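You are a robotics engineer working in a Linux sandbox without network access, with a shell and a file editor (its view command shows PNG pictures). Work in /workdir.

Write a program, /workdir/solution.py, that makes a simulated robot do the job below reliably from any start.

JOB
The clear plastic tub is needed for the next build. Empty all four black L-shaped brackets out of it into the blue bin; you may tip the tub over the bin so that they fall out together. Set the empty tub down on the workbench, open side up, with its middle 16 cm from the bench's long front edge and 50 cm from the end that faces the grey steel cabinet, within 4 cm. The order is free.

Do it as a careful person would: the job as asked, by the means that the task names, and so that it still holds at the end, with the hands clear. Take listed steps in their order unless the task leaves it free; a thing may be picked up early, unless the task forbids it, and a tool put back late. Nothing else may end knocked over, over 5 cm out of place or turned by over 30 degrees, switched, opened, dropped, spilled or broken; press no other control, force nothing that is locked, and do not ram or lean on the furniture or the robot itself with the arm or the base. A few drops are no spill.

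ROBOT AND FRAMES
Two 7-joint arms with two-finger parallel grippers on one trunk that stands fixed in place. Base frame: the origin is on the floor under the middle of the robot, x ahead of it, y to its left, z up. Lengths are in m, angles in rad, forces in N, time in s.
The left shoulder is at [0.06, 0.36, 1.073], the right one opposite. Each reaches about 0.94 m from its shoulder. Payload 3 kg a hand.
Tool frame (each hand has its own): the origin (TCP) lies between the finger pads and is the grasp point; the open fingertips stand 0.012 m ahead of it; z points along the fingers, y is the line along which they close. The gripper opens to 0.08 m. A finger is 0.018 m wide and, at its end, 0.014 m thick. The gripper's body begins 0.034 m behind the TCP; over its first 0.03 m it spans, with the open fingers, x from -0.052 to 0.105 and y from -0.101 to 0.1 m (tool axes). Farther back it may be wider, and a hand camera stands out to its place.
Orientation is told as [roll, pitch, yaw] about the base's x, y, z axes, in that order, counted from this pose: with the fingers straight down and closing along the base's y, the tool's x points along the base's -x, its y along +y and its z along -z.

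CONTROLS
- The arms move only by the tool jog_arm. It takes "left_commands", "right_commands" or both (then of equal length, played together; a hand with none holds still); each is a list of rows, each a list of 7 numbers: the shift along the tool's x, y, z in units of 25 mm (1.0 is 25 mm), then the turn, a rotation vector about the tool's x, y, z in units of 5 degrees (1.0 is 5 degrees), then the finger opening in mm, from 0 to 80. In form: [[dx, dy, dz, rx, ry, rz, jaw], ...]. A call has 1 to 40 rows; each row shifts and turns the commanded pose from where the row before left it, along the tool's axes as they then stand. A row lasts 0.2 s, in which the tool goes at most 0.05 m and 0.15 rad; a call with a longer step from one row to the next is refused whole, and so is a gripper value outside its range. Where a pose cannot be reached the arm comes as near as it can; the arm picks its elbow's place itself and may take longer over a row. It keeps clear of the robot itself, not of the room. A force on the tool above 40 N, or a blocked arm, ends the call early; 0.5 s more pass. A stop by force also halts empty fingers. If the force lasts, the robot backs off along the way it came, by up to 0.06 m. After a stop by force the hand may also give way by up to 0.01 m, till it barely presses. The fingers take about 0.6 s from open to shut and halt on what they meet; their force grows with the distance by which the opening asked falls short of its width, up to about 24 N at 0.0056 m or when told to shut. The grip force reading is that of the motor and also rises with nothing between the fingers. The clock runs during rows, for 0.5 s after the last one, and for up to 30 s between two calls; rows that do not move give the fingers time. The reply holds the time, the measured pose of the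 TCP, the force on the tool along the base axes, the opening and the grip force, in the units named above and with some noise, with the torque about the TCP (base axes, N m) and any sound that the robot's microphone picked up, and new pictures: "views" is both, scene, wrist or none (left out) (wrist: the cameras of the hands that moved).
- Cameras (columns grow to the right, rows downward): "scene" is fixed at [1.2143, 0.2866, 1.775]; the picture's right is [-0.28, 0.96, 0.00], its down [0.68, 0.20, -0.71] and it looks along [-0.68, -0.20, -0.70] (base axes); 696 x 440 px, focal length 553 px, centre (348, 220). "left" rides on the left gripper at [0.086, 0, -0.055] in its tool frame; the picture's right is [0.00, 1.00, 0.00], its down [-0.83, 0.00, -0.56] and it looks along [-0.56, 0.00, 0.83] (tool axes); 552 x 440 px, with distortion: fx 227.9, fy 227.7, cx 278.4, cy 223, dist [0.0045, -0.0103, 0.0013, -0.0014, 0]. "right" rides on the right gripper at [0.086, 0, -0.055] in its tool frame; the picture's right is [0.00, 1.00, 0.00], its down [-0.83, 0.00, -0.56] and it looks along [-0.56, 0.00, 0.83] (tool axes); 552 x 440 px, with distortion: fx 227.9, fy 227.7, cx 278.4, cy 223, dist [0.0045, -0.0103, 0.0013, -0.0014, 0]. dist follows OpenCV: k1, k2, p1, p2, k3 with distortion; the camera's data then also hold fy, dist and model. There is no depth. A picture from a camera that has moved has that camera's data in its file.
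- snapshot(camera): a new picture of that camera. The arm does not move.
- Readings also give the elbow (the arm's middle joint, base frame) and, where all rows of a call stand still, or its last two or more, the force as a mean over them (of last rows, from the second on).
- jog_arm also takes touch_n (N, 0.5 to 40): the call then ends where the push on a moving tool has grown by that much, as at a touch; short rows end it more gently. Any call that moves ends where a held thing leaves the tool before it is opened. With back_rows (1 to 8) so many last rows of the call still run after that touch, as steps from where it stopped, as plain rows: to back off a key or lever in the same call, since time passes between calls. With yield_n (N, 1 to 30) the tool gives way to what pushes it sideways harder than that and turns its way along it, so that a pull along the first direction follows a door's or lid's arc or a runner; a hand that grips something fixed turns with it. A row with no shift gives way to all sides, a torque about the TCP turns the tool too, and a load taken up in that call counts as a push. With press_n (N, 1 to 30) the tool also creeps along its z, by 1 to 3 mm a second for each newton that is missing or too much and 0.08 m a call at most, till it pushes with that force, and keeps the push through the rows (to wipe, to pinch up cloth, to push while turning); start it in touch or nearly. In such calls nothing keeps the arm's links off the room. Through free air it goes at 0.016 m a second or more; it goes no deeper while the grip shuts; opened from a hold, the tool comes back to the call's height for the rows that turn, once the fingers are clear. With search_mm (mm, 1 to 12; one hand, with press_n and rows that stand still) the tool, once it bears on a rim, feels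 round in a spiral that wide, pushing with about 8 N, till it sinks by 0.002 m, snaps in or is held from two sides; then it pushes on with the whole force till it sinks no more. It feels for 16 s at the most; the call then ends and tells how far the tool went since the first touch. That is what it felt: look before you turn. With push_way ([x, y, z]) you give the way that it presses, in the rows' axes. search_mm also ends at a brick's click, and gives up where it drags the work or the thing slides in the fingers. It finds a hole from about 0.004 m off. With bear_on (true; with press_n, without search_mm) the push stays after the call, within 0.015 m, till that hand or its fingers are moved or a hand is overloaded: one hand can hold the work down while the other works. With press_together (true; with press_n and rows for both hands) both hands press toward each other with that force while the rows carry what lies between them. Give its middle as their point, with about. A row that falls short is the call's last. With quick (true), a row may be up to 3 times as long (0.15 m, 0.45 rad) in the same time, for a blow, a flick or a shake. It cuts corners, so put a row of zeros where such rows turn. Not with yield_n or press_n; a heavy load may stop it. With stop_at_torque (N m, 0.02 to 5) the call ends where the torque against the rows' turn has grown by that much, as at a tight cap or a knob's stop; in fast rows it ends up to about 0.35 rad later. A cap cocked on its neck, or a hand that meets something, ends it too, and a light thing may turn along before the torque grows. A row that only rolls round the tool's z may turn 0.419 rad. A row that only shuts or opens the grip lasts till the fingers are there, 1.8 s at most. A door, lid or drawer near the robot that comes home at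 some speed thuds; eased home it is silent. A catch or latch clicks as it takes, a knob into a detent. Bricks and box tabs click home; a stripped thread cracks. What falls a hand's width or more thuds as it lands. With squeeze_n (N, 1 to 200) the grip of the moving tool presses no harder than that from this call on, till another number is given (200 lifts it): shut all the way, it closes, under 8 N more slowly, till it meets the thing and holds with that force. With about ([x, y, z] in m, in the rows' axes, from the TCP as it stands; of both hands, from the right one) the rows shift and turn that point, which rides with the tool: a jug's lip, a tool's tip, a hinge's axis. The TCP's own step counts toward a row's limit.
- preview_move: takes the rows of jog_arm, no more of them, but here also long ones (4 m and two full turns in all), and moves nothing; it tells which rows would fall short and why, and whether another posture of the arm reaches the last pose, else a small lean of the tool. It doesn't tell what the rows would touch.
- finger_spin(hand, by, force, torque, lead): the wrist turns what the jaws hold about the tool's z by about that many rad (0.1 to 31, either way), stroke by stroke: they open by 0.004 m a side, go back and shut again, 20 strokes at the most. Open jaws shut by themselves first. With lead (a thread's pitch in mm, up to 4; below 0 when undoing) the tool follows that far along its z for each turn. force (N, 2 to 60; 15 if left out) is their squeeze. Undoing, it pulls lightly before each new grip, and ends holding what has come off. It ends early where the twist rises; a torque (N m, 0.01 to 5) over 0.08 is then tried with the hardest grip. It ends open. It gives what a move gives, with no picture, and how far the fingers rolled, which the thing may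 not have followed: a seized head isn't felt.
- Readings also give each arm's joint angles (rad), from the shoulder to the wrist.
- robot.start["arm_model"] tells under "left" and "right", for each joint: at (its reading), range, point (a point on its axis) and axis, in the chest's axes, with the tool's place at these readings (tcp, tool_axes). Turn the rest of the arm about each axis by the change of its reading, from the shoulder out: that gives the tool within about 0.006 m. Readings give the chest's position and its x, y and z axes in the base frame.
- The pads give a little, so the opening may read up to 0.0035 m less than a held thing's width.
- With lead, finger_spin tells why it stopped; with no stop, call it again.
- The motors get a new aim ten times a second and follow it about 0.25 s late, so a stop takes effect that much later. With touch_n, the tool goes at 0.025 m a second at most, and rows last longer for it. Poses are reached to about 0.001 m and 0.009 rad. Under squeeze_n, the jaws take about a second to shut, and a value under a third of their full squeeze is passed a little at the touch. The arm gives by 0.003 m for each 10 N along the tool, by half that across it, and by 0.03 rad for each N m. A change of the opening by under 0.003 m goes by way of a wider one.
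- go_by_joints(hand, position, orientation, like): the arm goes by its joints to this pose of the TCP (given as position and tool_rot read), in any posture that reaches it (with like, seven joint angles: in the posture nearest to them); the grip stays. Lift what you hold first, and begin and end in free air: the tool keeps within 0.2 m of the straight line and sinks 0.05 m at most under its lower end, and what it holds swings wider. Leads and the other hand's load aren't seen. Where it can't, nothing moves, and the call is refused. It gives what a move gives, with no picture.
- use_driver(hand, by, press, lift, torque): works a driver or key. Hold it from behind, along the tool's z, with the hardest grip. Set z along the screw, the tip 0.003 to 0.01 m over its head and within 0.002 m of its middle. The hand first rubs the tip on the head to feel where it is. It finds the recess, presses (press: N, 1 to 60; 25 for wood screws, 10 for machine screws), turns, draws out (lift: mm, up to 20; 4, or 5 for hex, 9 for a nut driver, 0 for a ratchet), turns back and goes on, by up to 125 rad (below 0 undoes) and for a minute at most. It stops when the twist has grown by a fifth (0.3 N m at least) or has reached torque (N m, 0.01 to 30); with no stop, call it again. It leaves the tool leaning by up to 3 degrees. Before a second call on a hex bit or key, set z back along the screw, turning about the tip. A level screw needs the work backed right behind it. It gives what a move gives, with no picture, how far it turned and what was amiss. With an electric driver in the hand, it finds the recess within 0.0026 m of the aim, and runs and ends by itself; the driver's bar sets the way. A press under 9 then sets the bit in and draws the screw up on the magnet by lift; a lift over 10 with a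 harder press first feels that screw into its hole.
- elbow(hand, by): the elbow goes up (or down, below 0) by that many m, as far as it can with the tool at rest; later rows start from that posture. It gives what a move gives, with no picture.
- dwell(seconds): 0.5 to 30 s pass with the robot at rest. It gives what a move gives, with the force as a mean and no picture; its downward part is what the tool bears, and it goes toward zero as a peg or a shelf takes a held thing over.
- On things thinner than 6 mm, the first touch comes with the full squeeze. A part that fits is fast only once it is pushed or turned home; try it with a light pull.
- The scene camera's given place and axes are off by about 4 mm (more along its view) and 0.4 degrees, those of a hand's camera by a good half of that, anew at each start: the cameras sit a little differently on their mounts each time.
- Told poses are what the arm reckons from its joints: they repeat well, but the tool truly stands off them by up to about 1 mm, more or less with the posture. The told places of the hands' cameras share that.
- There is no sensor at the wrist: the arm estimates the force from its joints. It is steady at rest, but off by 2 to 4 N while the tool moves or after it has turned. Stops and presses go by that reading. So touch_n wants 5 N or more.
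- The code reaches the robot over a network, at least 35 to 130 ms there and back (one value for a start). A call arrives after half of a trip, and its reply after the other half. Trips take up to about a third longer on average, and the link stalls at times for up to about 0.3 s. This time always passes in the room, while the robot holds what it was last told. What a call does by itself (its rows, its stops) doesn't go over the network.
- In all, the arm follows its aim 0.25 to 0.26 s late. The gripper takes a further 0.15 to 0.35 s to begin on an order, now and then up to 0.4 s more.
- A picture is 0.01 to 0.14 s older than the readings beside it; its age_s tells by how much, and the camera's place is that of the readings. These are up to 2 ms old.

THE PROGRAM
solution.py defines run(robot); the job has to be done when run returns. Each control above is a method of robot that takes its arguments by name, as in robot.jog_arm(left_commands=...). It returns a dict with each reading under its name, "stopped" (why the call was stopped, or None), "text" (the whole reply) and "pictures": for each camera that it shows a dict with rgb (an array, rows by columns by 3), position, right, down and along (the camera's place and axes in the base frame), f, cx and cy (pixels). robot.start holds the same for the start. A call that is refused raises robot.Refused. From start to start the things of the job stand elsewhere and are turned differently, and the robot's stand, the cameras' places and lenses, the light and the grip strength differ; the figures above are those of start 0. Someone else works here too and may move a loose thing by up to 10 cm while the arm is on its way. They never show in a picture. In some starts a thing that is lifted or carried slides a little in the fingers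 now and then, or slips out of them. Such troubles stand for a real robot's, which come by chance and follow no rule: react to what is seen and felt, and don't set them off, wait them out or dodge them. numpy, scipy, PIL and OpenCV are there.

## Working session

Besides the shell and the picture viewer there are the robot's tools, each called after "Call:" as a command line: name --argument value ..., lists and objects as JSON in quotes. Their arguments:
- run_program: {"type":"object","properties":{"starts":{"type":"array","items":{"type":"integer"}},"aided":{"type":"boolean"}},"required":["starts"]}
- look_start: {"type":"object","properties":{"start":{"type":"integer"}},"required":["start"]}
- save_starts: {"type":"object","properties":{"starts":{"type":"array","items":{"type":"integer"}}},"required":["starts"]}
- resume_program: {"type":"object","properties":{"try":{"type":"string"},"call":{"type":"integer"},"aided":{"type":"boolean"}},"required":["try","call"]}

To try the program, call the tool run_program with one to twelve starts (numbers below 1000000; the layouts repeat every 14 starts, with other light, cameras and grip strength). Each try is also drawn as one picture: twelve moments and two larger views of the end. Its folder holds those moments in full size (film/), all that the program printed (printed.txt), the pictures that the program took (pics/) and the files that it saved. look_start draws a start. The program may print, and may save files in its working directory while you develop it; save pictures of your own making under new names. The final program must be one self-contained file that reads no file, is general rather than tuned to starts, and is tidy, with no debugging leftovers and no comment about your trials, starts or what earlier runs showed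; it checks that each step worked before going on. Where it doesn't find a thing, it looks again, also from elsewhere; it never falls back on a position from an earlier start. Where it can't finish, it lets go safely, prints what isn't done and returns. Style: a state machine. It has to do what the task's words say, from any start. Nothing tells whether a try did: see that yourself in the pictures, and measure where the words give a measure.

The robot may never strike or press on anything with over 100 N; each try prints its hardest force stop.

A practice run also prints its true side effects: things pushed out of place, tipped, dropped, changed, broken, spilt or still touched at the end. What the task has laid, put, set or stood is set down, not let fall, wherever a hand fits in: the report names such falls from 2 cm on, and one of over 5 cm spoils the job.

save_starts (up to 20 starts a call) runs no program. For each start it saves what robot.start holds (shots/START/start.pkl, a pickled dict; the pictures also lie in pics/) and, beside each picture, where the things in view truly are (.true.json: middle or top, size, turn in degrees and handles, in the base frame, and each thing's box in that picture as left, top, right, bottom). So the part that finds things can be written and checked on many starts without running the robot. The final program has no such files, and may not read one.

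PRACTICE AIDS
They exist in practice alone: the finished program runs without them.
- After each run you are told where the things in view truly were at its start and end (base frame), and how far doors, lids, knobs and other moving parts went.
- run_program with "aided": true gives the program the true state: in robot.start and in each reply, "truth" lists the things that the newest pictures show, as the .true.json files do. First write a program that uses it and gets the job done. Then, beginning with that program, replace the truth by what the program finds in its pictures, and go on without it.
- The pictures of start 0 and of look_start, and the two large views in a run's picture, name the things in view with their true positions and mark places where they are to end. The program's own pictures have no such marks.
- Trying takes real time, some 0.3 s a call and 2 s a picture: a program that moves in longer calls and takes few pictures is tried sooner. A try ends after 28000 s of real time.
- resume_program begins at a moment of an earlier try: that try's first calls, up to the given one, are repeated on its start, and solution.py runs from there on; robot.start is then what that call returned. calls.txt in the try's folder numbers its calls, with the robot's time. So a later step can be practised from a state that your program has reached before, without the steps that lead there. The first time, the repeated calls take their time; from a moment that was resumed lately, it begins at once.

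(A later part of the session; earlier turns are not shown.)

View /workdir/view/tub.png

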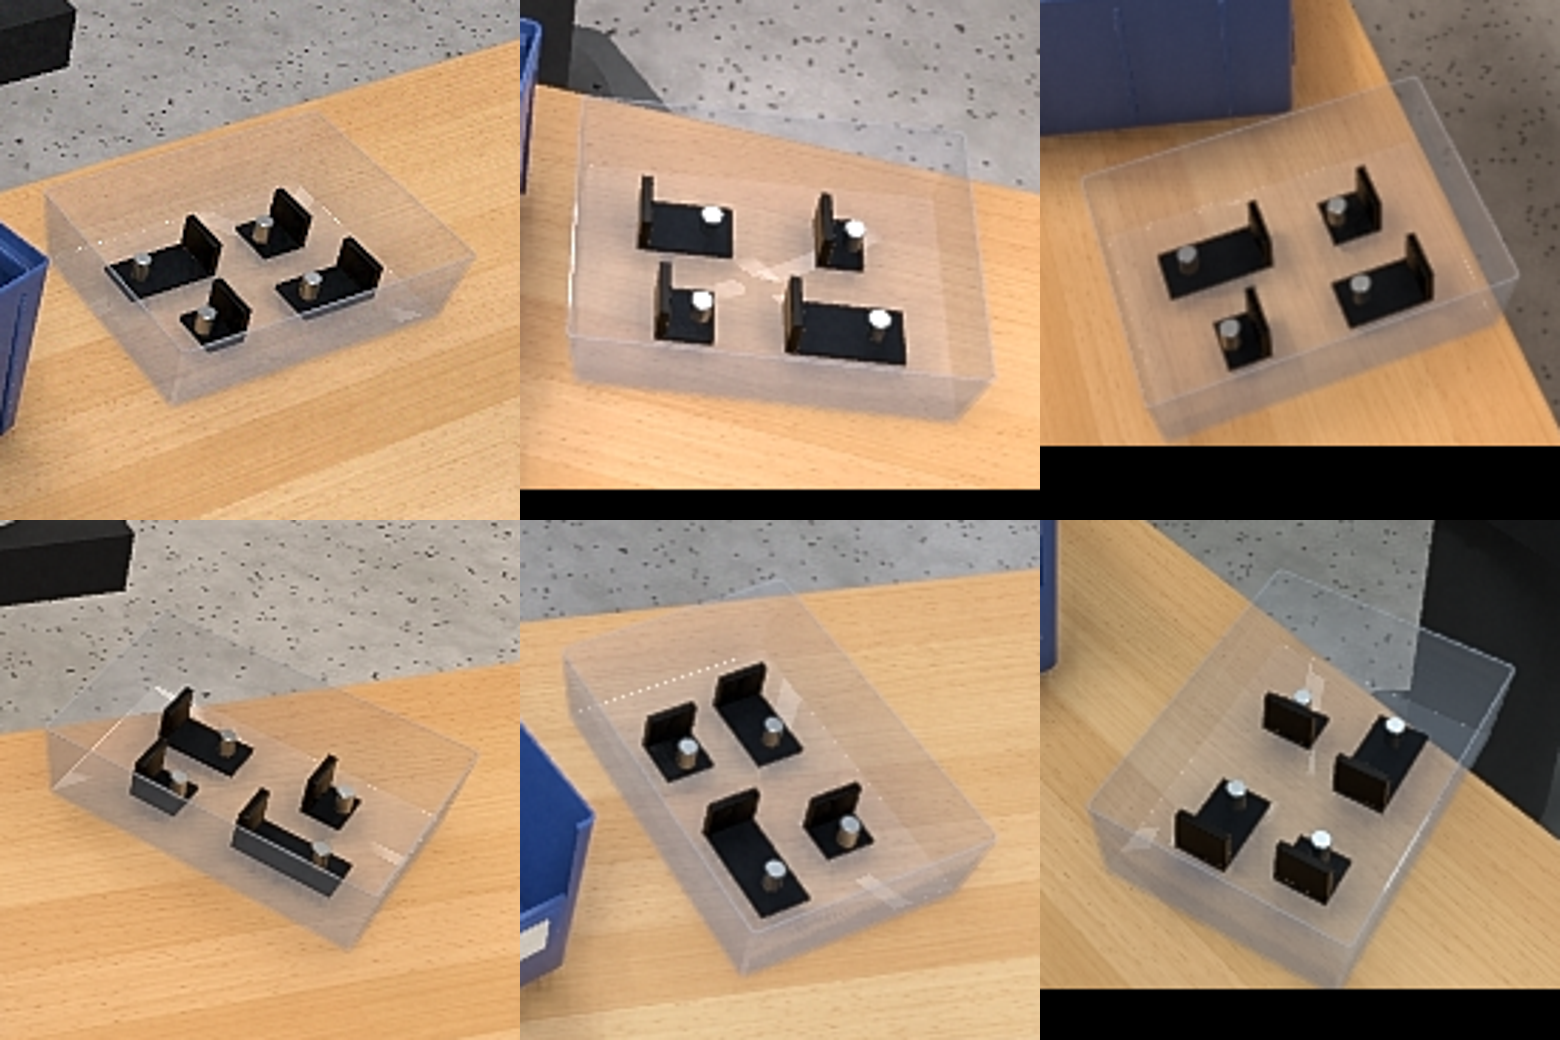

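View /workdir/view/bin.png

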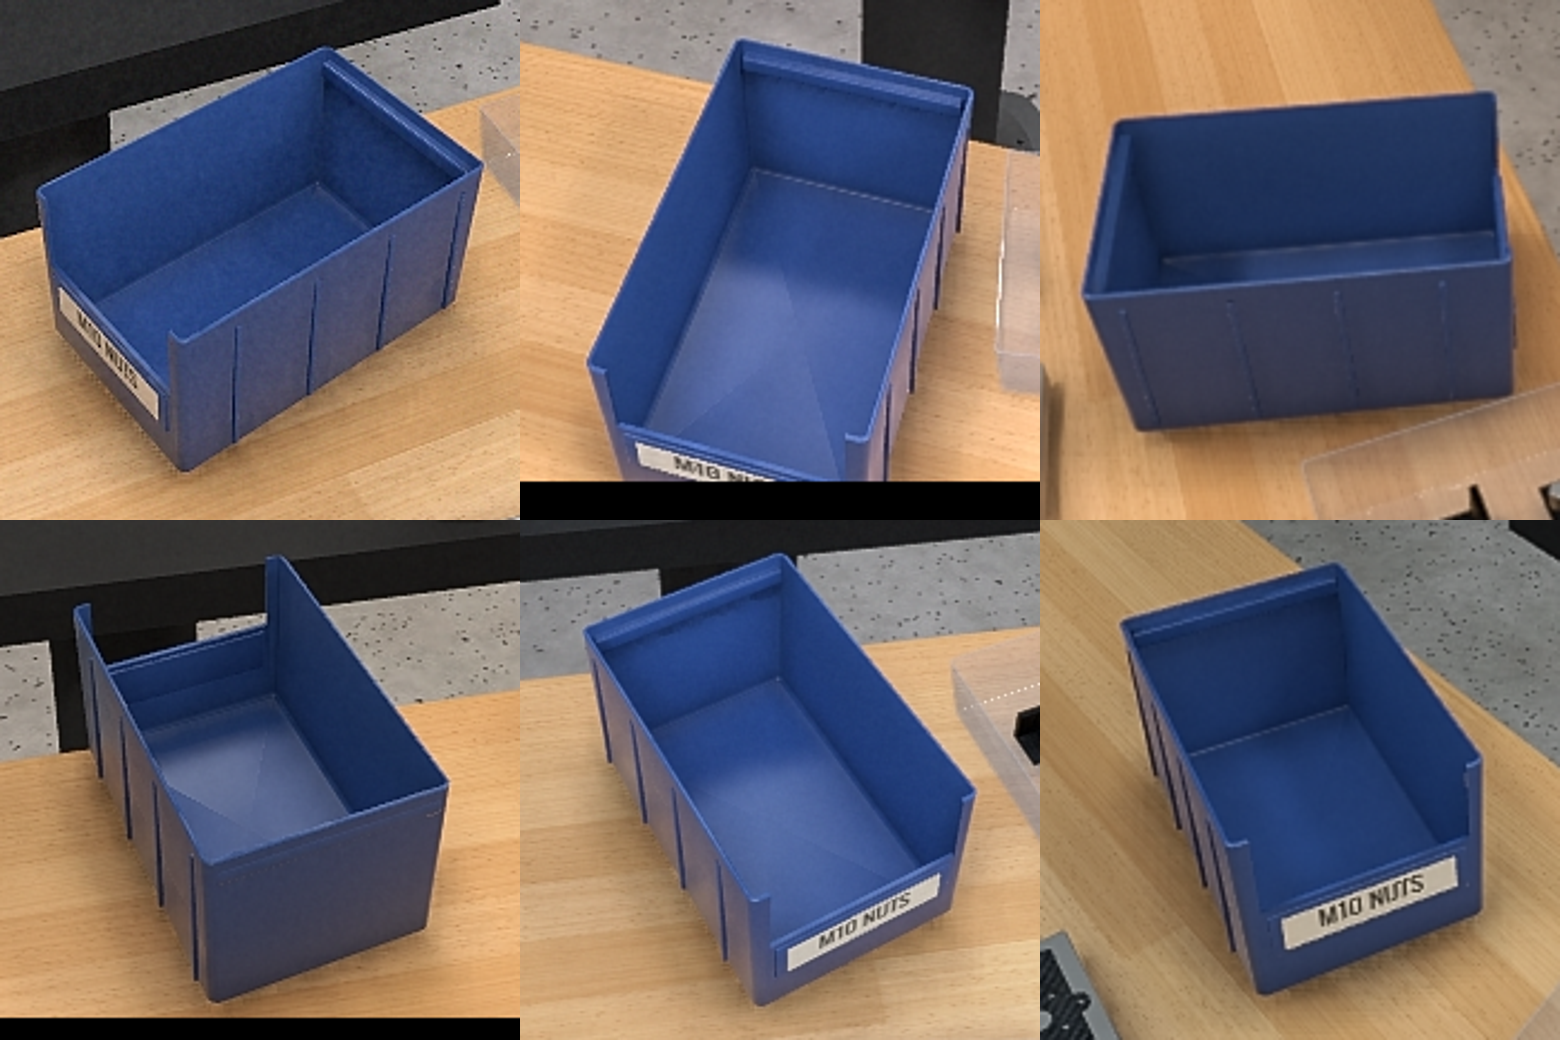

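Call:
look_start --start 7

```text
time: 0.0
left_position: [0.404, 0.3269, 1.3461]
left_tool_rot: [-0.002, 0.0, 0.0]
left_force: [0.0, 0.0, 0.0]
left_ft_torque: [0.0, 0.0, 0.0]
left_grip_width: 0.08
left_grip_force: 0.1
left_joint angles: [-0.012, -0.56, 0.066, 1.897, 0.037, 1.803, 0.052]
left_elbow: [-0.0382, 0.353, 1.3839]
right_position: [0.5101, -0.1255, 1.3336]
right_tool_rot: [0.0, 0.0, 0.0]
right_force: [0.0, 0.0, 0.0]
right_ft_torque: [0.0, 0.0, 0.0]
right_grip_width: 0.08
right_grip_force: 0.1
right_joint angles: [0.389, -0.087, 0.084, 1.489, 0.007, 1.738, 0.475]
right_elbow: [0.1079, -0.333, 1.3953]
chest position: [-0.0, -0.0001, 1.0731]
chest axes: [[1.0, -0.0002, 0.0], [0.0002, 1.0, 0.0], [0.0, 0.0, 1.0]]
pictures: runs/002_start7/pics/000_scene.png, runs/002_start7/pics/000_right.png, runs/002_start7/pics/000_left.png
```

View /workdir/runs/002_start7/pics/000_right.png

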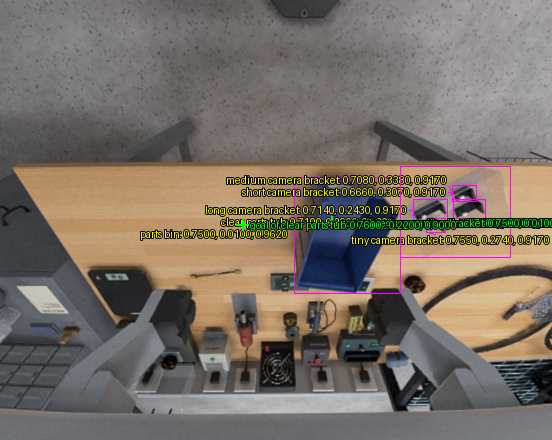

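```bash
cd /workdir; ls runs runs/*; python3 -c "
import json,numpy as np
for s in range(14):
    T={}
    for c in ['scene','left','right']:
        for t in json.load(open(f'shots/{s}/pics/000_{c}.true.json'))['things']:
            T.setdefault(t['name'],t)
    tb=T['clear parts tub']; a=np.radians(tb['yaw']); R=np.array([[np.cos(a),np.sin(a)],[-np.sin(a),np.cos(a)]])
    print(s,[(n[:4],np.round(R@(np.array(T[n]['centre'][:2])-tb['centre'][:2]),3).tolist()) for n in sorted(T) if 'bracket' in n], [n for n in T if 'bracket' not in n])
"; python3 -c "import mujoco" ; pip list 2>/dev/null | head -50
```

```text
runs:
002_start7

runs/002_start7:
pics
0 [('long', [0.041, -0.025]), ('medi', [-0.04, 0.027]), ('shor', [-0.04, -0.025]), ('tiny', [0.04, 0.028])] ['parts bin', 'clear parts tub', 'workbench front strip']
1 [('long', [0.04, -0.025]), ('medi', [-0.039, 0.027]), ('shor', [-0.04, -0.025]), ('tiny', [0.04, 0.026])] ['parts bin', 'clear parts tub', 'workbench front strip']
2 [('long', [0.039, -0.025]), ('medi', [-0.04, 0.028]), ('shor', [-0.04, -0.025]), ('tiny', [0.041, 0.027])] ['parts bin', 'clear parts tub', 'workbench front strip']
3 [('long', [0.04, -0.024]), ('medi', [-0.04, 0.026]), ('shor', [-0.04, -0.026]), ('tiny', [0.04, 0.028])] ['parts bin', 'clear parts tub', 'workbench front strip']
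4 [('long', [0.039, -0.025]), ('medi', [-0.04, 0.028]), ('shor', [-0.04, -0.025]), ('tiny', [0.04, 0.027])] ['parts bin', 'clear parts tub', 'workbench front strip']
5 [('long', [0.04, -0.025]), ('medi', [-0.04, 0.027]), ('shor', [-0.04, -0.025]), ('tiny', [0.04, 0.027])] ['parts bin', 'clear parts tub', 'workbench front strip']
6 [('long', [0.04, -0.025]), ('medi', [-0.04, 0.027]), ('shor', [-0.04, -0.025]), ('tiny', [0.04, 0.027])] ['parts bin', 'clear parts tub', 'workbench front strip']
7 [('long', [0.04, -0.024]), ('medi', [-0.04, 0.027]), ('shor', [-0.04, -0.026]), ('tiny', [0.039, 0.027])] ['parts bin', 'clear parts tub', 'workbench front strip']
8 [('long', [0.04, -0.025]), ('medi', [-0.04, 0.027]), ('shor', [-0.04, -0.024]), ('tiny', [0.04, 0.027])] ['parts bin', 'clear parts tub', 'workbench front strip']
9 [('long', [0.04, -0.025]), ('medi', [-0.04, 0.027]), ('shor', [-0.04, -0.025]), ('tiny', [0.04, 0.027])] ['parts bin', 'clear parts tub', 'workbench front strip']
10 [('long', [0.04, -0.025]), ('medi', [-0.04, 0.027]), ('shor', [-0.04, -0.025]), ('tiny', [0.04, 0.027])] ['parts bin', 'clear parts tub', 'workbench front strip']
11 [('long', [0.04, -0.025]), ('medi', [-0.04, 0.027]), ('shor', [-0.04, -0.025]), ('tiny', [0.04, 0.026])] ['parts bin', 'clear parts tub', 'workbench front strip']
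12 [('long', [0.04, -0.024]), ('medi', [-0.04, 0.027]), ('shor', [-0.04, -0.026]), ('tiny', [0.039, 0.027])] ['parts bin', 'clear parts tub', 'workbench front strip']
13 [('long', [0.04, -0.025]), ('medi', [-0.04, 0.027]), ('shor', [-0.04, -0.025]), ('tiny', [0.04, 0.027])] ['parts bin', 'clear parts tub']
```

```bash
mkdir -p /workdir/dev && cd /workdir/dev && cat > kin.py <<'EOF'
import numpy as np
from scipy.spatial.transform import Rotation

DOWN = np.diag([-1.0, 1.0, -1.0])

def rot(axis, angle):
    return Rotation.from_rotvec(np.asarray(axis, float) * angle).as_matrix()
def rot_z(a): return rot([0, 0, 1], a)
def rot_y(a): return rot([0, 1, 0], a)
def rot_x(a): return rot([1, 0, 0], a)
def frame(R, p):
    T = np.eye(4); T[:3, :3] = R; T[:3, 3] = p
    return T
def inv(T): return np.linalg.inv(T)
def apply(T, pts): return np.asarray(pts) @ T[:3, :3].T + T[:3, 3]

def between(A, B, step=0.04, turn=0.12):
    w = Rotation.from_matrix(A[:3, :3].T @ B[:3, :3]).as_rotvec()
    n = int(max(1, np.ceil(np.linalg.norm(B[:3, 3] - A[:3, 3]) / step), np.ceil(np.linalg.norm(w) / turn)))
    return [frame(A[:3, :3] @ rot(w, s), A[:3, 3] + s * (B[:3, 3] - A[:3, 3])) for s in np.arange(1, n + 1) / n]

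def rows_of(start, poses, jaw):
    rows = []
    for T in poses:
        D = inv(start) @ T
        rows.append([*(D[:3, 3] / 0.025), *(np.degrees(Rotation.from_matrix(D[:3, :3]).as_rotvec()) / 5), jaw])
        start = T
    return [[float(v) for v in r] for r in rows]

class Chain:
    def __init__(self, start, side):
        m = start["arm_model"][side]
        C = np.array(start["chest axes"], float).T
        o = np.array(start["chest position"], float)
        self.at = np.array(m["at"]); self.range = np.array(m["range"])
        self.point = np.array(m["point"]) @ C.T + o
        self.axis = np.array(m["axis"]) @ C.T
        self.axis /= np.linalg.norm(self.axis, axis=1)[:, None]
        self.tool = frame(Rotation.from_matrix(C @ np.array(m["tool_axes"]).T).as_matrix(), C @ m["tcp"] + o)
        self.K = np.array([np.cross(np.eye(3), a) for a in self.axis])
    def forward(self, q):
        n = len(q)
        R = np.tile(np.eye(3), (n, 1, 1)); t = np.zeros((n, 3))
        pts = np.empty((n, 7, 3)); axes = np.empty((n, 7, 3))
        for j in range(7):
            pts[:, j] = R @ self.point[j] + t
            axes[:, j] = R @ self.axis[j]
            d = (q[:, j] - self.at[j])[:, None, None]
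            R = R @ (np.eye(3) + np.sin(d) * self.K[j] + (1 - np.cos(d)) * (self.K[j] @ self.K[j]))
            t = pts[:, j] - R @ self.point[j]
        return R @ self.tool[:3, :3], R @ self.tool[:3, 3] + t, pts, axes
    def solve(self, q, T, iters=8, margin=0.05):
        q = q.copy()
        lo, hi = self.range[:, 0] + margin, self.range[:, 1] - margin
        for k in range(iters + 1):
            R, p, pts, axes = self.forward(q)
            e = np.hstack([T[:, :3, 3] - p, 0.3 * Rotation.from_matrix(T[:, :3, :3] @ R.transpose(0, 2, 1)).as_rotvec()])
            if k == iters: break
            J = np.concatenate([np.cross(axes, p[:, None] - pts), 0.3 * axes], axis=2).transpose(0, 2, 1)
            room = np.minimum(q - lo, hi - q)
            toward = np.einsum('nij,ni->nj', J, e) * (q - (lo + hi) / 2) > 0
            w = np.where(toward, np.clip(room / 0.4, 0.01, 1), 1.0)
            Jw = J * w[:, None, :]
            dq = (Jw.transpose(0, 2, 1) @ np.linalg.solve(Jw @ J.transpose(0, 2, 1) + 2e-4 * np.eye(6), e[:, :, None]))[:, :, 0]
            dq *= np.minimum(1, 0.3 / (np.abs(dq).max(axis=1) + 1e-9))[:, None]
            q = np.clip(q + dq, lo, hi)
        return q, np.linalg.norm(e, axis=1), pts

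def tool_pose(r, side):
    return frame(Rotation.from_euler('xyz', r[side + '_tool_rot']).as_matrix() @ DOWN, r[side + '_position'])
EOF
cat > explore1.py <<'EOF'
from kin import *
import pickle, json, sys
def truth(s):
    T={}
    for c in ['scene','left','right']:
        for t in json.load(open(f'../shots/{s}/pics/000_{c}.true.json'))['things']: T.setdefault(t['name'],t)
    return T
if __name__=='__main__':
  for s in [3,0,9]:
    st=pickle.load(open(f'../shots/{s}/start.pkl','rb')); ch=Chain(st,'left'); B=np.array(truth(s)['parts bin']['centre'])
    rad=np.arctan2(B[1]-0.36,B[0]-0.06)
    print('start',s,B,np.degrees(rad))
    for L,W in [(0.2,0.145),(0.145,0.2)]:
      for flip in [0,1]:
        # tub frame: x away from the hand, origin on floor middle
        G=frame(rot_z(np.pi/2+flip*np.pi)@DOWN,[-L/2,0,0.034])
        corners=np.array([[x*L/2,y*W/2,z] for x in(-1,1) for y in(-1,1) for z in(0,0.052)])
        print(' L',L,'flip',flip,' cols psi rel radial -180..165')
        for phi in [-90,-60,-45,-30,0,30,45,60,90]:
            lip=np.array([L/2 if abs(phi)<80 else 0,np.sign(phi)*W/2,0.052])
            psis=np.radians(np.arange(-180,180,15))
            ths=np.radians(np.arange(0,141,7))
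            paths=[]
            for psi in psis:
                P=[]
                for th in ths:
                    R=rot_z(rad+psi)@rot_y(th)@rot_z(-np.radians(phi))
                    p=np.array([B[0],B[1],0])-R@lip
                    p[2]=1.045-(corners@R.T)[:,2].min()
                    back=max(0,1-th/np.radians(63))
                    T=frame(R,p)@G
                    d=np.hypot(T[0,3]-0.06,T[1,3]-0.36)
                    T[:2,3]-=back*max(0,d-0.65)*(T[:2,3]-[0.06,0.36])/d
                    P.append(T)
                paths.append(P)
            paths=np.array(paths)
            best=np.zeros(len(psis))
            for seed7 in [-2.6,-0.8,1.0]:
                q=np.tile(ch.at,(len(psis),1)); q[:,6]=seed7
                q,e,_=ch.solve(q,paths[:,0],60)
                ok=e<0.003; low=np.full(len(psis),9.)
                for k in range(1,len(ths)):
                    q,e,pts=ch.solve(q,paths[:,k],8); ok&=e<0.003; low=np.minimum(low,pts[:,4,2])
                best=np.maximum(best,ok*low)
            print('  %4d '%phi+' '.join('%3d'%round((b-0.9)*100) if b else '  .' for b in best))
EOF
time python3 explore1.py
```

```text
start 3 [ 0.634 -0.026  0.962] -33.919800775644916
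 L 0.2 flip 0  cols psi rel radial -180..165
   -90   .   .   .   .   .   .   7   7   5   .   .   .   .   .   .   .   .   .   .   7   9  10  10  10
   -60   .   .   .   .  15  14  13  11   9   .   .   .   .   .   .   .   .   .   .   .   .  15  16  16
   -45   .   .  18  17  16  15  14  12   .   .   .   .   .   .   .   .   .   .   .  15  16  17  18   .
   -30   .   .  19  18  17  16  15  13   .   .   .   .   .   .   .   .   .   .  14  16  18  18   .   .
     0   .  18  18  17  17  16  14   .   .   .   .   .   .   .   .   .   .   .  14  15   .   .   .   .
    30   .  19  19  18  17  16  14   .   .   .   .   .   .   .   .   .   .  12   .   .   .   .   .   .
    45   .  18  17  17  16  15   .   .   .   .   .   .   .   .   .   .   .   .  14   .   .   .   .   .
    60   .  16  16  15   .   .   .   .   .   .   .   .   .   .   .   .   .  12  13  13   .   .   .   .
    90   .  10  10  10   9   7   .   .   .   .   .   .   .   .   .   .   5   7   8   9   9   9   .   .
 L 0.2 flip 1  cols psi rel radial -180..165
   -90   .   .  10  10   9   9   8   7   5   .   .   .   .   .   .   .   .   .   .   7   9   9   9   .
   -60   .   .  16  16  15  14  13  11   9   .   .   .   .   .   .   .   .   .   .   .   .  15  16  16
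   -45   .   .  18  17  17  16  14  12   .   .   .   .   .   .   .   .   .   .   .  14  16  17  18   .
   -30   .  19  19  18  17  16  15  13   .   .   .   .   .   .   .   .   .   .  14  16  18  19   .   .
     0   .   .   .  16  16  15  14   .   .   .   .   .   .   .   .   .   .   .  14  16  17  18   .   .
    30   .   .   .   .   .   .  14   .   .   .   .   .   .   .   .   .   .  13  15  17  18  19  19   .
    45   .   .   .   .   .   .   .   .   .   .   .   .   .   .   .   .   .  13  15  16  17  18  18   .
    60   .   .   .   .   .   .   .   .   .   .   .   .   .   .   .   .   9  12  13  15  15  16  16   .
    90   .   .   .   .   .   7   .   .   .   .   .   .   .   .   .   .   5   7   8   9  10  10  10   .
 L 0.145 flip 0  cols psi rel radial -180..165
   -90   .   .   .   .   .   .   9   8   .   .   .   .   .   .   .   .   .   .   7   9  11  12  12   .
   -60   .   .   .  15  14  14  12  11   .   .   .   .   .   .   .   .   .   .   .  13  14  15  16   .
   -45   .   .  16  16  15  14  13  11   .   .   .   .   .   .   .   .   .   .  12  14  15  16  17   .
   -30   .  17  17  16  15  14  13   .   .   .   .   .   .   .   .   .   .  11  13  15  16  16   .   .
     0   .  15  15  14  13  13  11   9   .   .   .   .   .   .   .   .   .   9  11   .   .   .   .   .
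    30   .   .  17  16  15  14  13  11   .   .   .   .   .   .   .   .   .   .   .   .   .   .   .   .
    45   .  17  16  16  15  14  12   .   .   .   .   .   .   .   .   .   .   .  13   .   .   .   .   .
    60   .  16  15  15  14  13   .   .   .   .   .   .   .   .   .   .   .  11  12  12   .   .   .   .
    90   .  12  12  11  11   9   7   .   .   .   .   .   .   .   .   .   6   8  10  11  11  11   .   .
 L 0.145 flip 1  cols psi rel radial -180..165
   -90   .   .  12  12  11  10   9   8   6   .   .   .   .   .   .   .   .   .   7   9  10  11  11   .
   -60   .   .  16  15  15  14  12  11   .   .   .   .   .   .   .   .   .   .   .  13  14  15  15  16
   -45   .   .  17  16  15  14  13  11   .   .   .   .   .   .   .   .   .   .  12  14  15  16   .  17
   -30   .   .  16  16  15  14  13   .   .   .   .   .   .   .   .   .   .  11  13  15  16  17   .   .
     0   .   .   .  13  13  13  11   9   .   .   .   .   .   .   .   .   .   9  11  13  14  15   .   .
    30   .   .   .   .   .  13  12   .   .   .   .   .   .   .   .   .   .   .  13  14  16  17  17   .
    45   .   .   .   .   .   .   .   .   .   .   .   .   .   .   .   .   .  11  13  15  16  17  17   .
    60   .   .   .   .   .   .   .   .   .   .   .   .   .   .   .   .   .  11  13  14  15  16  16   .
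    90   .   .   .   .   9   9   7   .   .   .   .   .   .   .   .   .   6   8  10  11  12  12  12   .
start 0 [0.713 0.057 0.962] -24.891877709110734
 L 0.2 flip 0  cols psi rel radial -180..165
   -90   .   .   .   .   .   .   7   6   4   .   .   .   .   .   .   .   .   .   .   .   9  10  10   .
   -60   .   .   .   .  15  14  13  11   8   .   .   .   .   .   .   .   .   .   .   .   .  15  16   .
   -45   .   .  18  17  16  15  14  12   .   .   .   .   .   .   .   .   .   .   .   .   .  17  18   .
   -30   .   .  19  18  17  16  15   .   .   .   .   .   .   .   .   .   .   .   .  16  17  18   .   .
     0   .  18  18  17  17  15  14   .   .   .   .   .   .   .   .   .   .   .  14  15   .   .   .   .
    30   .  19  19  18  17  16   .   .   .   .   .   .   .   .   .   .   .   .   .   .   .   .   .   .
    45   .  18  18  17   .   .   .   .   .   .   .   .   .   .   .   .   .   .  14   .   .   .   .   .
    60   .  16  16  15   .   .   .   .   .   .   .   .   .   .   .   .   .  11  12  13   .   .   .   .
    90   .  10  10   9   8   .   .   .   .   .   .   .   .   .   .   .   4   6   8   9   9   9   .   .
 L 0.2 flip 1  cols psi rel radial -180..165
   -90   .   .  10  10   9   9   8   6   4   .   .   .   .   .   .   .   .   .   .   .   8   9   9   .
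   -60   .   .  16  16  15  14  13  11   8   .   .   .   .   .   .   .   .   .   .   .   .  15  16  16
   -45   .   .  18  17  16  15  14  12   .   .   .   .   .   .   .   .   .   .   .   .   .  17  18  18
   -30   .  19  19  18  17  16  15   .   .   .   .   .   .   .   .   .   .   .   .  16  17  19   .   .
     0   .   .   .  17  16  16  14   .   .   .   .   .   .   .   .   .   .   .  14  16  17  18   .   .
    30   .   .   .   .   .   .   .   .   .   .   .   .   .   .   .   .   .   .  15  17  18  19   .   .
    45   .   .   .   .   .   .   .   .   .   .   .   .   .   .   .   .   .  12  14  16  17  18   .   .
    60   .   .   .   .   .   .   .   .   .   .   .   .   .   .   .   .   8  11  13  14  15  16   .   .
    90   .   .   .   .   7   .   .   .   .   .   .   .   .   .   .   .   4   6   8   9  10  10  10   .
 L 0.145 flip 0  cols psi rel radial -180..165
   -90   .   .   .   .   .   .   9   8   .   .   .   .   .   .   .   .   .   .   .   9  11  12  12   .
   -60   .   .   .  15  14  13  12  10   .   .   .   .   .   .   .   .   .   .   .  12  14  15  16   .
   -45   .   .  16  16  15  14  13  10   .   .   .   .   .   .   .   .   .   .  12  14  15  16  17   .
   -30   .  17  17  16  15  14  12   .   .   .   .   .   .   .   .   .   .   .  13  14  16  16   .   .
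     0   .  15  15  14  13  12  11   .   .   .   .   .   .   .   .   .   .   .  11   .   .   .   .   .
    30   .  17  17  16  15  14  13   .   .   .   .   .   .   .   .   .   .   .   .   .   .   .   .   .
    45   .  17  16  16  15  14  12   .   .   .   .   .   .   .   .   .   .   .   .   .   .   .   .   .
    60   .  16  15  15  14  12   .   .   .   .   .   .   .   .   .   .   .   .  11  12   .   .   .   .
    90   .  12  12  11  10   9   .   .   .   .   .   .   .   .   .   .   .   8   9  10  10  11   .   .
 L 0.145 flip 1  cols psi rel radial -180..165
   -90   .   .  12  12  11  10   9   7   .   .   .   .   .   .   .   .   .   .   .   9  10  10  11   .
   -60   .   .  16  15  14  13  12  10   .   .   .   .   .   .   .   .   .   .   .  12  14  15  15  16
   -45   .   .  17  16  15  14  13  10   .   .   .   .   .   .   .   .   .   .  12  14  15  16   .  17
   -30   .  17  16  16  15  14  12   .   .   .   .   .   .   .   .   .   .   .  13  14  16  17   .   .
     0   .   .   .  13  13  12  11   .   .   .   .   .   .   .   .   .   .   .  11  13  14  15   .   .
    30   .   .   .   .   .  13  12   .   .   .   .   .   .   .   .   .   .   .  12  14  16  17   .   .
    45   .   .   .   .   .   .   .   .   .   .   .   .   .   .   .   .   .  10  13  15  16  17   .   .
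    60   .   .   .   .   .   .   .   .   .   .   .   .   .   .   .   .   .  11  13  14  15  16   .   .
    90   .   .   .   .   9   9   .   .   .   .   .   .   .   .   .   .   .   8   9  11  11  12  12   .
start 9 [ 0.824 -0.029  0.962] -26.983479269371085
 L 0.2 flip 0  cols psi rel radial -180..165
   -90   .   .   .   .   .   .   6   .   .   .   .   .   .   .   .   .   .   .   .   .   .   .   .  10
   -60   .   .   .  15  15  14  12   .   .   .   .   .   .   .   .   .   .   .   .   .   .   .   .   .
   -45   .   .  18  18  17  15   .   .   .   .   .   .   .   .   .   .   .   .   .   .   .   .   .   .
   -30   .   .   .   .   .   .   .   .   .   .   .   .   .   .   .   .   .   .   .   .   .   .   .   .
     0   .   .   .   .   .   .   .   .   .   .   .   .   .   .   .   .   .   .   .   .   .   .   .   .
    30   .   .   .   .   .   .   .   .   .   .   .   .   .   .   .   .   .   .   .   .   .   .   .   .
    45   .   .   .   .   .   .   .   .   .   .   .   .   .   .   .   .   .   .   .   .   .   .   .   .
    60   .   .   .   .   .   .   .   .   .   .   .   .   .   .   .   .   .   .  11  12   .   .   .   .
    90   .  10   .   .   .   .   .   .   .   .   .   .   .   .   .   .   .   .   6   8   9   9   .   .
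 L 0.2 flip 1  cols psi rel radial -180..165
   -90   .   .  10  10   9   8   6   .   .   .   .   .   .   .   .   .   .   .   .   .   .   .   .   .
   -60   .   .   .  16  15  14  12   .   .   .   .   .   .   .   .   .   .   .   .   .   .   .   .   .
   -45   .   .   .  18  17  15   .   .   .   .   .   .   .   .   .   .   .   .   .   .   .   .   .   .
   -30   .   .   .   .   .   .   .   .   .   .   .   .   .   .   .   .   .   .   .   .   .   .   .   .
     0   .   .   .   .   .   .   .   .   .   .   .   .   .   .   .   .   .   .   .   .   .   .   .   .
    30   .   .   .   .   .   .   .   .   .   .   .   .   .   .   .   .   .   .   .   .   .   .   .   .
    45   .   .   .   .   .   .   .   .   .   .   .   .   .   .   .   .   .   .   .  15  17  18   .   .
    60   .   .   .   .   .   .   .   .   .   .   .   .   .   .   .   .   .   .  12  14  15  16   .   .
    90   .   .   .   .   .   .   .   .   .   .   .   .   .   .   .   .   .   .   6   8   9  10   .   .
 L 0.145 flip 0  cols psi rel radial -180..165
   -90   .   .   .   .   .   .   .   .   .   .   .   .   .   .   .   .   .   .   .   .   .   .   .   .
   -60   .   .   .  15  14  13   .   .   .   .   .   .   .   .   .   .   .   .   .   .   .   .   .   .
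   -45   .   .   .   .   .   .   .   .   .   .   .   .   .   .   .   .   .   .   .   .   .   .   .   .
   -30   .   .   .   .   .   .   .   .   .   .   .   .   .   .   .   .   .   .   .   .   .   .   .   .
     0   .   .   .   .   .   .   .   .   .   .   .   .   .   .   .   .   .   .   .   .   .   .   .   .
    30   .   .   .   .   .   .   .   .   .   .   .   .   .   .   .   .   .   .   .   .   .   .   .   .
    45   .   .   .   .   .   .   .   .   .   .   .   .   .   .   .   .   .   .   .   .   .   .   .   .
    60   .   .   .   .   .   .   .   .   .   .   .   .   .   .   .   .   .   .   .   .   .   .   .   .
    90   .   .   .   .   .   .   .   .   .   .   .   .   .   .   .   .   .   .   .   9  10  11   .   .
 L 0.145 flip 1  cols psi rel radial -180..165
   -90   .   .  12  12  11   9   .   .   .   .   .   .   .   .   .   .   .   .   .   .   .   .   .   .
   -60   .   .  16  16  14  13   .   .   .   .   .   .   .   .   .   .   .   .   .   .   .   .   .   .
   -45   .   .   .   .   .   .   .   .   .   .   .   .   .   .   .   .   .   .   .   .   .   .   .   .
   -30   .   .   .   .   .   .   .   .   .   .   .   .   .   .   .   .   .   .   .   .   .   .   .   .
     0   .   .   .   .   .   .   .   .   .   .   .   .   .   .   .   .   .   .   .   .   .   .   .   .
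    30   .   .   .   .   .   .   .   .   .   .   .   .   .   .   .   .   .   .   .   .   .   .   .   .
    45   .   .   .   .   .   .   .   .   .   .   .   .   .   .   .   .   .   .   .   .   .   .   .   .
    60   .   .   .   .   .   .   .   .   .   .   .   .   .   .   .   .   .   .   .  13  15  16   .   .
    90   .   .   .   .   .   .   .   .   .   .   .   .   .   .   .   .   .   .   .   9  11  12   .   .
real	0m27.016s
user	0m26.279s
sys	0m0.122s
```

```bash
cd /workdir/dev && cat > exp1.py <<'EOF'

def run(robot):
    S = {'r': robot.start}
    T = {t['name']: t for t in robot.start['truth']} if isinstance(robot.start['truth'], list) else None
    if T is None: print(robot.start['truth']); return
    def go(side, poses, jaw, **kw):
        for i in range(0, len(poses), 40):
            r = robot.jog_arm(**{side + '_commands': rows_of(tool_pose(S['r'], side), poses[i:i+40], jaw)}, **kw)
            S['r'] = r
            if r['stopped']: print('STOP', r['stopped'])
        e = inv(poses[-1]) @ tool_pose(r, side)
        print(side, 't', r['time'], 'err', np.round(e[:3, 3], 4), np.round(Rotation.from_matrix(e[:3, :3]).as_rotvec(), 3), 'q', r[side + '_joint angles'], 'F', r[side + '_force'], r[side + '_ft_torque'], r[side + '_grip_width'], r[side + '_grip_force'], 'elb', r[side+'_elbow'])
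        extra = [l for l in r['text'].split('\n') if not l.startswith(('left_', 'right_', 'chest', 'time', 'truth'))]
        if extra: print('   ', str(extra)[:400])
        return r
    def to(side, B, jaw, **kw): return go(side, between(tool_pose(S['r'], side), B), jaw, **kw)
    tub = T['clear parts tub']; B = np.array(T['parts bin']['centre'])
    L, W = 0.2, 0.145
    tubT = frame(rot_z(np.radians(tub['yaw'] + 180)), [*tub['centre'][:2], 0.9])
    G = frame(rot_z(-np.pi / 2) @ DOWN, [-L / 2 + 0.001, 0, 0.034])
    up = lambda X, h: frame(np.eye(3), [0, 0, h]) @ X
    to('right', frame(rot_z(0.7) @ DOWN, [0.5, -0.4, 1.25]), 80)
    g = tubT @ G
    to('left', up(g, 0.16), 36, views='both')
    r = to('left', g, 36, views='wrist')
    r = go('left', [g] * 3, 0, views='wrist')
    print(r['text'][:1500])
    r = to('left', up(g, 0.03), 0)
    r = robot.dwell(seconds=1); print(r['left_force'], r['left_ft_torque'])
    r = to('left', up(g, 0.17), 0, views='both')
    print([(t['name'], t['centre'], t['yaw'], t['tilt']) for t in r['truth'] if 'centre' in t])
    rad = np.arctan2(B[1] - 0.36, B[0] - 0.06)
    corners = np.array([[x*L/2, y*W/2, z] for x in (-1, 1) for y in (-1, 1) for z in (0, 0.052)])
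    phi, psi = np.radians(45), rad + np.radians(110)
    lip = np.array([L/2, W/2, 0.052])
    def pose(th):
        R = rot_z(psi) @ rot_y(th) @ rot_z(-phi)
        p = np.array([B[0], B[1], 0]) - R @ lip
        p[2] = 1.045 - (corners @ R.T)[:, 2].min()
        return frame(R, p) @ G
    path = between(tool_pose(r, 'left'), pose(0), 0.3, 1.0) + [pose(t) for t in np.radians(np.arange(10, 141, 10))]
    p = robot.preview_move(left_commands=rows_of(tool_pose(r, 'left'), path, 0))
    print({k: v for k, v in p.items() if k != 'truth'})
    to('left', pose(0), 0)
    last = 0
    for deg in [30, 45, 60, 90, 105, 115, 125, 135, 145]:
        r = go('left', [pose(t) for t in np.radians(np.arange(last + 2.5, deg + 1, 2.5))], 0, views='scene')
        last = deg
        print(deg, [(t['name'][:5], t['centre'], t['tilt']) for t in r['truth'] if 'centre' in t])
    go('left', [pose(t) for t in np.radians(np.arange(140, -1, -5))], 0, views='both')
    p = robot.preview_move(left_commands=rows_of(tool_pose(S['r'], 'left'), between(tool_pose(S['r'], 'left'), frame(DOWN, [0.8, -0.3, 1.1]), 0.1, 0.5), 0))
    print({k: v for k, v in p.items() if k != 'truth'})
    to('left', up(g, 0.17), 0)
    to('left', up(g, 0.02), 0)
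    r = go('left', between(tool_pose(S['r'], 'left'), up(g, -0.01), 0.003), 0, touch_n=5)
    go('left', [tool_pose(r, 'left')] * 2, 36)
    to('left', up(g, 0.16), 36, views='both')
EOF
cat kin.py exp1.py > ../solution.py
```

```text
(no output)
```

Call:
run_program --starts '[0]' --aided true

```text
start 0: the program crashed; ended at 17 s after 10 calls; force stops 0; side effects: parts tub is still touched; picture: runs/003_start0/film.png
truly, at the start (base frame, m): short camera bracket middle [0.692, 0.337, 0.917], turned -140.0 degrees; parts bin middle [0.713, 0.057, 0.962], turned 78.0 degrees; long camera bracket middle [0.631, 0.285, 0.917], turned -140.0 degrees; tiny camera bracket middle [0.665, 0.245, 0.917], turned -140.0 degrees; medium camera bracket middle [0.726, 0.297, 0.917], turned -140.0 degrees; clear parts tub middle [0.678, 0.292, 0.926], turned -140.0 degrees; workbench front strip top [0.69, 0.07, 0.9], turned -90.0 degrees
truly, at the end (base frame, m): short camera bracket middle [0.703, -0.003, 1.06], turned -146.0 degrees; parts bin middle [0.713, 0.057, 0.962], turned 78.0 degrees; long camera bracket middle [0.67, -0.025, 1.081], turned -146.0 degrees; tiny camera bracket middle [0.699, -0.033, 1.087], turned 155.0 degrees; medium camera bracket middle [0.733, -0.045, 1.084], turned -146.0 degrees; clear parts tub middle [0.68, -0.068, 1.12], turned -146.0 degrees; workbench front strip top [0.69, 0.07, 0.9], turned -90.0 degrees; short red lead middle [0.92, -0.103, 0.916], turned -90.0 degrees; clamped circuit board middle [0.92, -0.14, 0.909], turned -90.0 degrees; carbon motor plate middle [0.92, 0.05, 0.921], turned -97.0 degrees; assembly jig middle [0.92, 0.05, 0.91], turned -97.0 degrees; shrink sleeve middle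 [0.88, -0.334, 0.904], slid to -0.0 (shut -0.012, open 0.076)
truly, parts that move: shrink sleeve slides from -12 (shut) to 76 (open) mm: -0 at the start, -0 to -0 on the way, -0 at the end
-0.24, 0.0, 0.09]
right_grip_width: 0.08
right_grip_force: 0.0
right_joint angles: [0.489, -0.417, -0.457, 1.993, -0.18, 1.524, -0.621]
right_elbow: [0.024, -0.4209, 1.3921]
left joints allow a turn about the tool's z of: [3.142, -2.793]
chest position: [-0.0003, -0.0, 1.073]
chest axes: [[1.0, 0.0, 0.0], [0.0, 1.0, 0.0], [0.0, 0.0, 1.0]]
left t 8.6 err [-0.0002 -0.0004  0.0019] [ 0.023  0.004 -0.002] q [0.084, 0.173, 0.154, 2.147, -0.014, 0.841, -0.625] F [1.3, -0.6, -0.7] [-0.19, 0.37, 0.1] 0.0028 23.6 elb [0.193, 0.3361, 1.3698]
    ["left joints allow a turn about the tool's z of: [3.665, -2.793]"]
[0.5, -1.2, -0.5] [-0.17, 0.29, 0.12]
left t 11.6 err [ 0.0007 -0.0001 -0.0008] [ 0.002 -0.005  0.   ] q [0.082, 0.002, 0.155, 1.979, 0.005, 1.157, -0.637] F [1.5, -0.4, -1.6] [-0.17, 0.41, 0.06] 0.0028 24.4 elb [0.1411, 0.341, 1.3888]
    ["left joints allow a turn about the tool's z of: [2.967, -2.618]"]
[('short camera bracket', [0.69, 0.333, 1.071], -140.0, 7), ('parts bin', [0.713, 0.057, 0.962], 78.0, 0), ('long camera bracket', [0.628, 0.282, 1.081], -140.0, 7), ('tiny camera bracket', [0.663, 0.243, 1.081], -140.0, 7), ('medium camera bracket', [0.723, 0.294, 1.071], -140.0, 7), ('clear parts tub', [0.675, 0.289, 1.085], -140.0, 7), ('brushless motor', [0.92, 0.24, 0.923], -90.0, 0), ('carbon motor plate', [0.92, 0.05, 0.921], -97.0, 0), ('assembly jig', [0.92, 0.05, 0.91], -97.0, 0)]
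{'stopped': None, 'text': 'every row is in reach', 'every row is in reach': '', 'pictures': {}}
left t 14.0 err [ 0.0009 -0.0004  0.0003] [-0.011 -0.004  0.005] q [0.52, 0.639, 0.321, 1.155, -0.204, 1.374, -0.054] F [2.0, -0.6, 2.3] [-0.09, 0.53, 0.1] 0.0028 23.8 elb [0.265, 0.213, 1.2799]
    ["left joints allow a turn about the tool's z of: [3.84, -2.269]"]
left t 17.0 err [-0.0003  0.0001  0.0005] [-0.001  0.003 -0.007] q [0.22, 0.401, 0.492, 1.438, 0.284, 1.073, -0.314] F [2.2, -1.4, -1.1] [0.0, 0.54, -0.1] 0.0028 24.1 elb [0.237, 0.2802, 1.3351]
    ["left joints allow a turn about the tool's z of: [3.84, -2.443]"]
Traceback (most recent call last):
  File "solution.py", line 119, in run
    print(deg, [(t['name'][:5], t['centre'], t['tilt']) for t in r['truth'] if 'centre' in t])
                                             ~^^^^^^^^
KeyError: 'tilt'
```

```bash
cd /workdir; head -c 1800 runs/003_start0/printed.txt; ls runs/003_start0 runs/003_start0/pics; cat runs/003_start0/calls.txt | cut -c1-200; cat > dev/mont.py <<'EOF'
import sys
from PIL import Image
out, cols, scale = sys.argv[1], int(sys.argv[2]), float(sys.argv[3])
ims=[Image.open(f).convert('RGB') for f in sys.argv[4:]]
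ims=[i.resize((int(i.width*scale),int(i.height*scale)),Image.LANCZOS) for i in ims]
w=max(i.width for i in ims); h=max(i.height for i in ims)
M=Image.new('RGB',(w*cols,h*((len(ims)+cols-1)//cols)))
for k,i in enumerate(ims): M.paste(i,((k%cols)*w,(k//cols)*h))
M.save(out)
EOF
python3 dev/mont.py view/m.png 3 1 $(ls runs/003_start0/pics/*.png | grep -v 000_ | head -9)
```

```text
right t 2.6 err [0.0006 0.0002 0.0004] [-0.002 -0.004  0.002] q [0.49, -0.417, -0.461, 1.991, -0.176, 1.525, -0.627] F [0.4, -0.1, -3.0] [-0.02, 0.1, 0.1] 0.08 0.3 elb [0.024, -0.4209, 1.3921]
    ["right joints allow a turn about the tool's z of: [2.793, -3.84]"]
left t 4.9 err [-0.0008  0.0003 -0.0001] [ 0.002  0.002 -0.006] q [0.086, 0.019, 0.155, 1.984, -0.003, 1.141, -0.627] F [1.9, -0.5, 2.7] [-0.03, 0.42, 0.04] 0.0358 0.0 elb [0.146, 0.34, 1.387]
    ["left joints allow a turn about the tool's z of: [2.967, -2.618]"]
left t 6.6 err [ 0.0002  0.0004 -0.0001] [-0.003 -0.     0.001] q [0.093, 0.213, 0.147, 2.178, -0.049, 0.752, -0.602] F [2.6, -1.1, 1.3] [0.05, 0.44, 0.07] 0.0358 0.1 elb [0.2051, 0.3342, 1.365]
    ["left joints allow a turn about the tool's z of: [3.142, -2.793]"]
left t 7.8 err [ 0.0002  0.0002 -0.0006] [-0.016 -0.     0.   ] q [0.098, 0.209, 0.145, 2.183, -0.063, 0.742, -0.588] F [3.0, -0.3, 2.3] [0.25, 0.15, 0.1] 0.0038 23.9 elb [0.204, 0.3337, 1.3649]
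    ["left joints allow a turn about the tool's z of: [3.142, -2.793]"]
time: 7.8
left_position: [0.6022, 0.2287, 0.9346]
left_tool_rot: [0.016, 0.0, -0.873]
left_force: [3.0, -0.3, 2.3]
left_mean force: [2.94, -0.61, 2.14]
left_ft_torque: [0.25, 0.15, 0.1]
left_grip_width: 0.0038
left_grip_force: 23.9
left_joint angles: [0.098, 0.209, 0.145, 2.183, -0.063, 0.742, -0.588]
left_elbow: [0.204, 0.3337, 1.3649]
right_position: [0.4993, -0.4001, 1.2497]
right_tool_rot: [-0.002, -0.004, 0.696]
right_force: [0.5, 1.9, -5.2]
right_mean force: [0.25, 1.93, -5.09]
right_ft_torque: [-0.24, 0.0, 0.09]
right_grip_width: 0.08
right_grip_force: 0.0
right_joint angles: [0.489, -0.417, -0.457, 1.993, -0.18, 1.524, -0.621]
right_elbow: [0.024, -0.4209, 1.3921]
left joints allow a turn about the tool's z of: [3.142,runs/003_start0:
calls.txt
film
film.png
pics
printed.txt
solution.py

runs/003_start0/pics:
000_left.json
000_left.png
000_right.json
000_right.png
000_scene.json
000_scene.png
002_left.json
002_left.png
002_scene.json
002_scene.png
003_left.json
003_left.png
004_left.json
004_left.png
008_left.json
008_left.png
008_scene.json
008_scene.png
011_scene.json
011_scene.png
1 2.6 s jog_arm
2 4.9 s jog_arm
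3 6.6 s jog_arm
4 7.8 s jog_arm
5 8.6 s jog_arm
6 10.2 s dwell
7 11.6 s jog_arm
8 11.6 s preview_move
9 14.0 s jog_arm
10 17.0 s jog_arm
```

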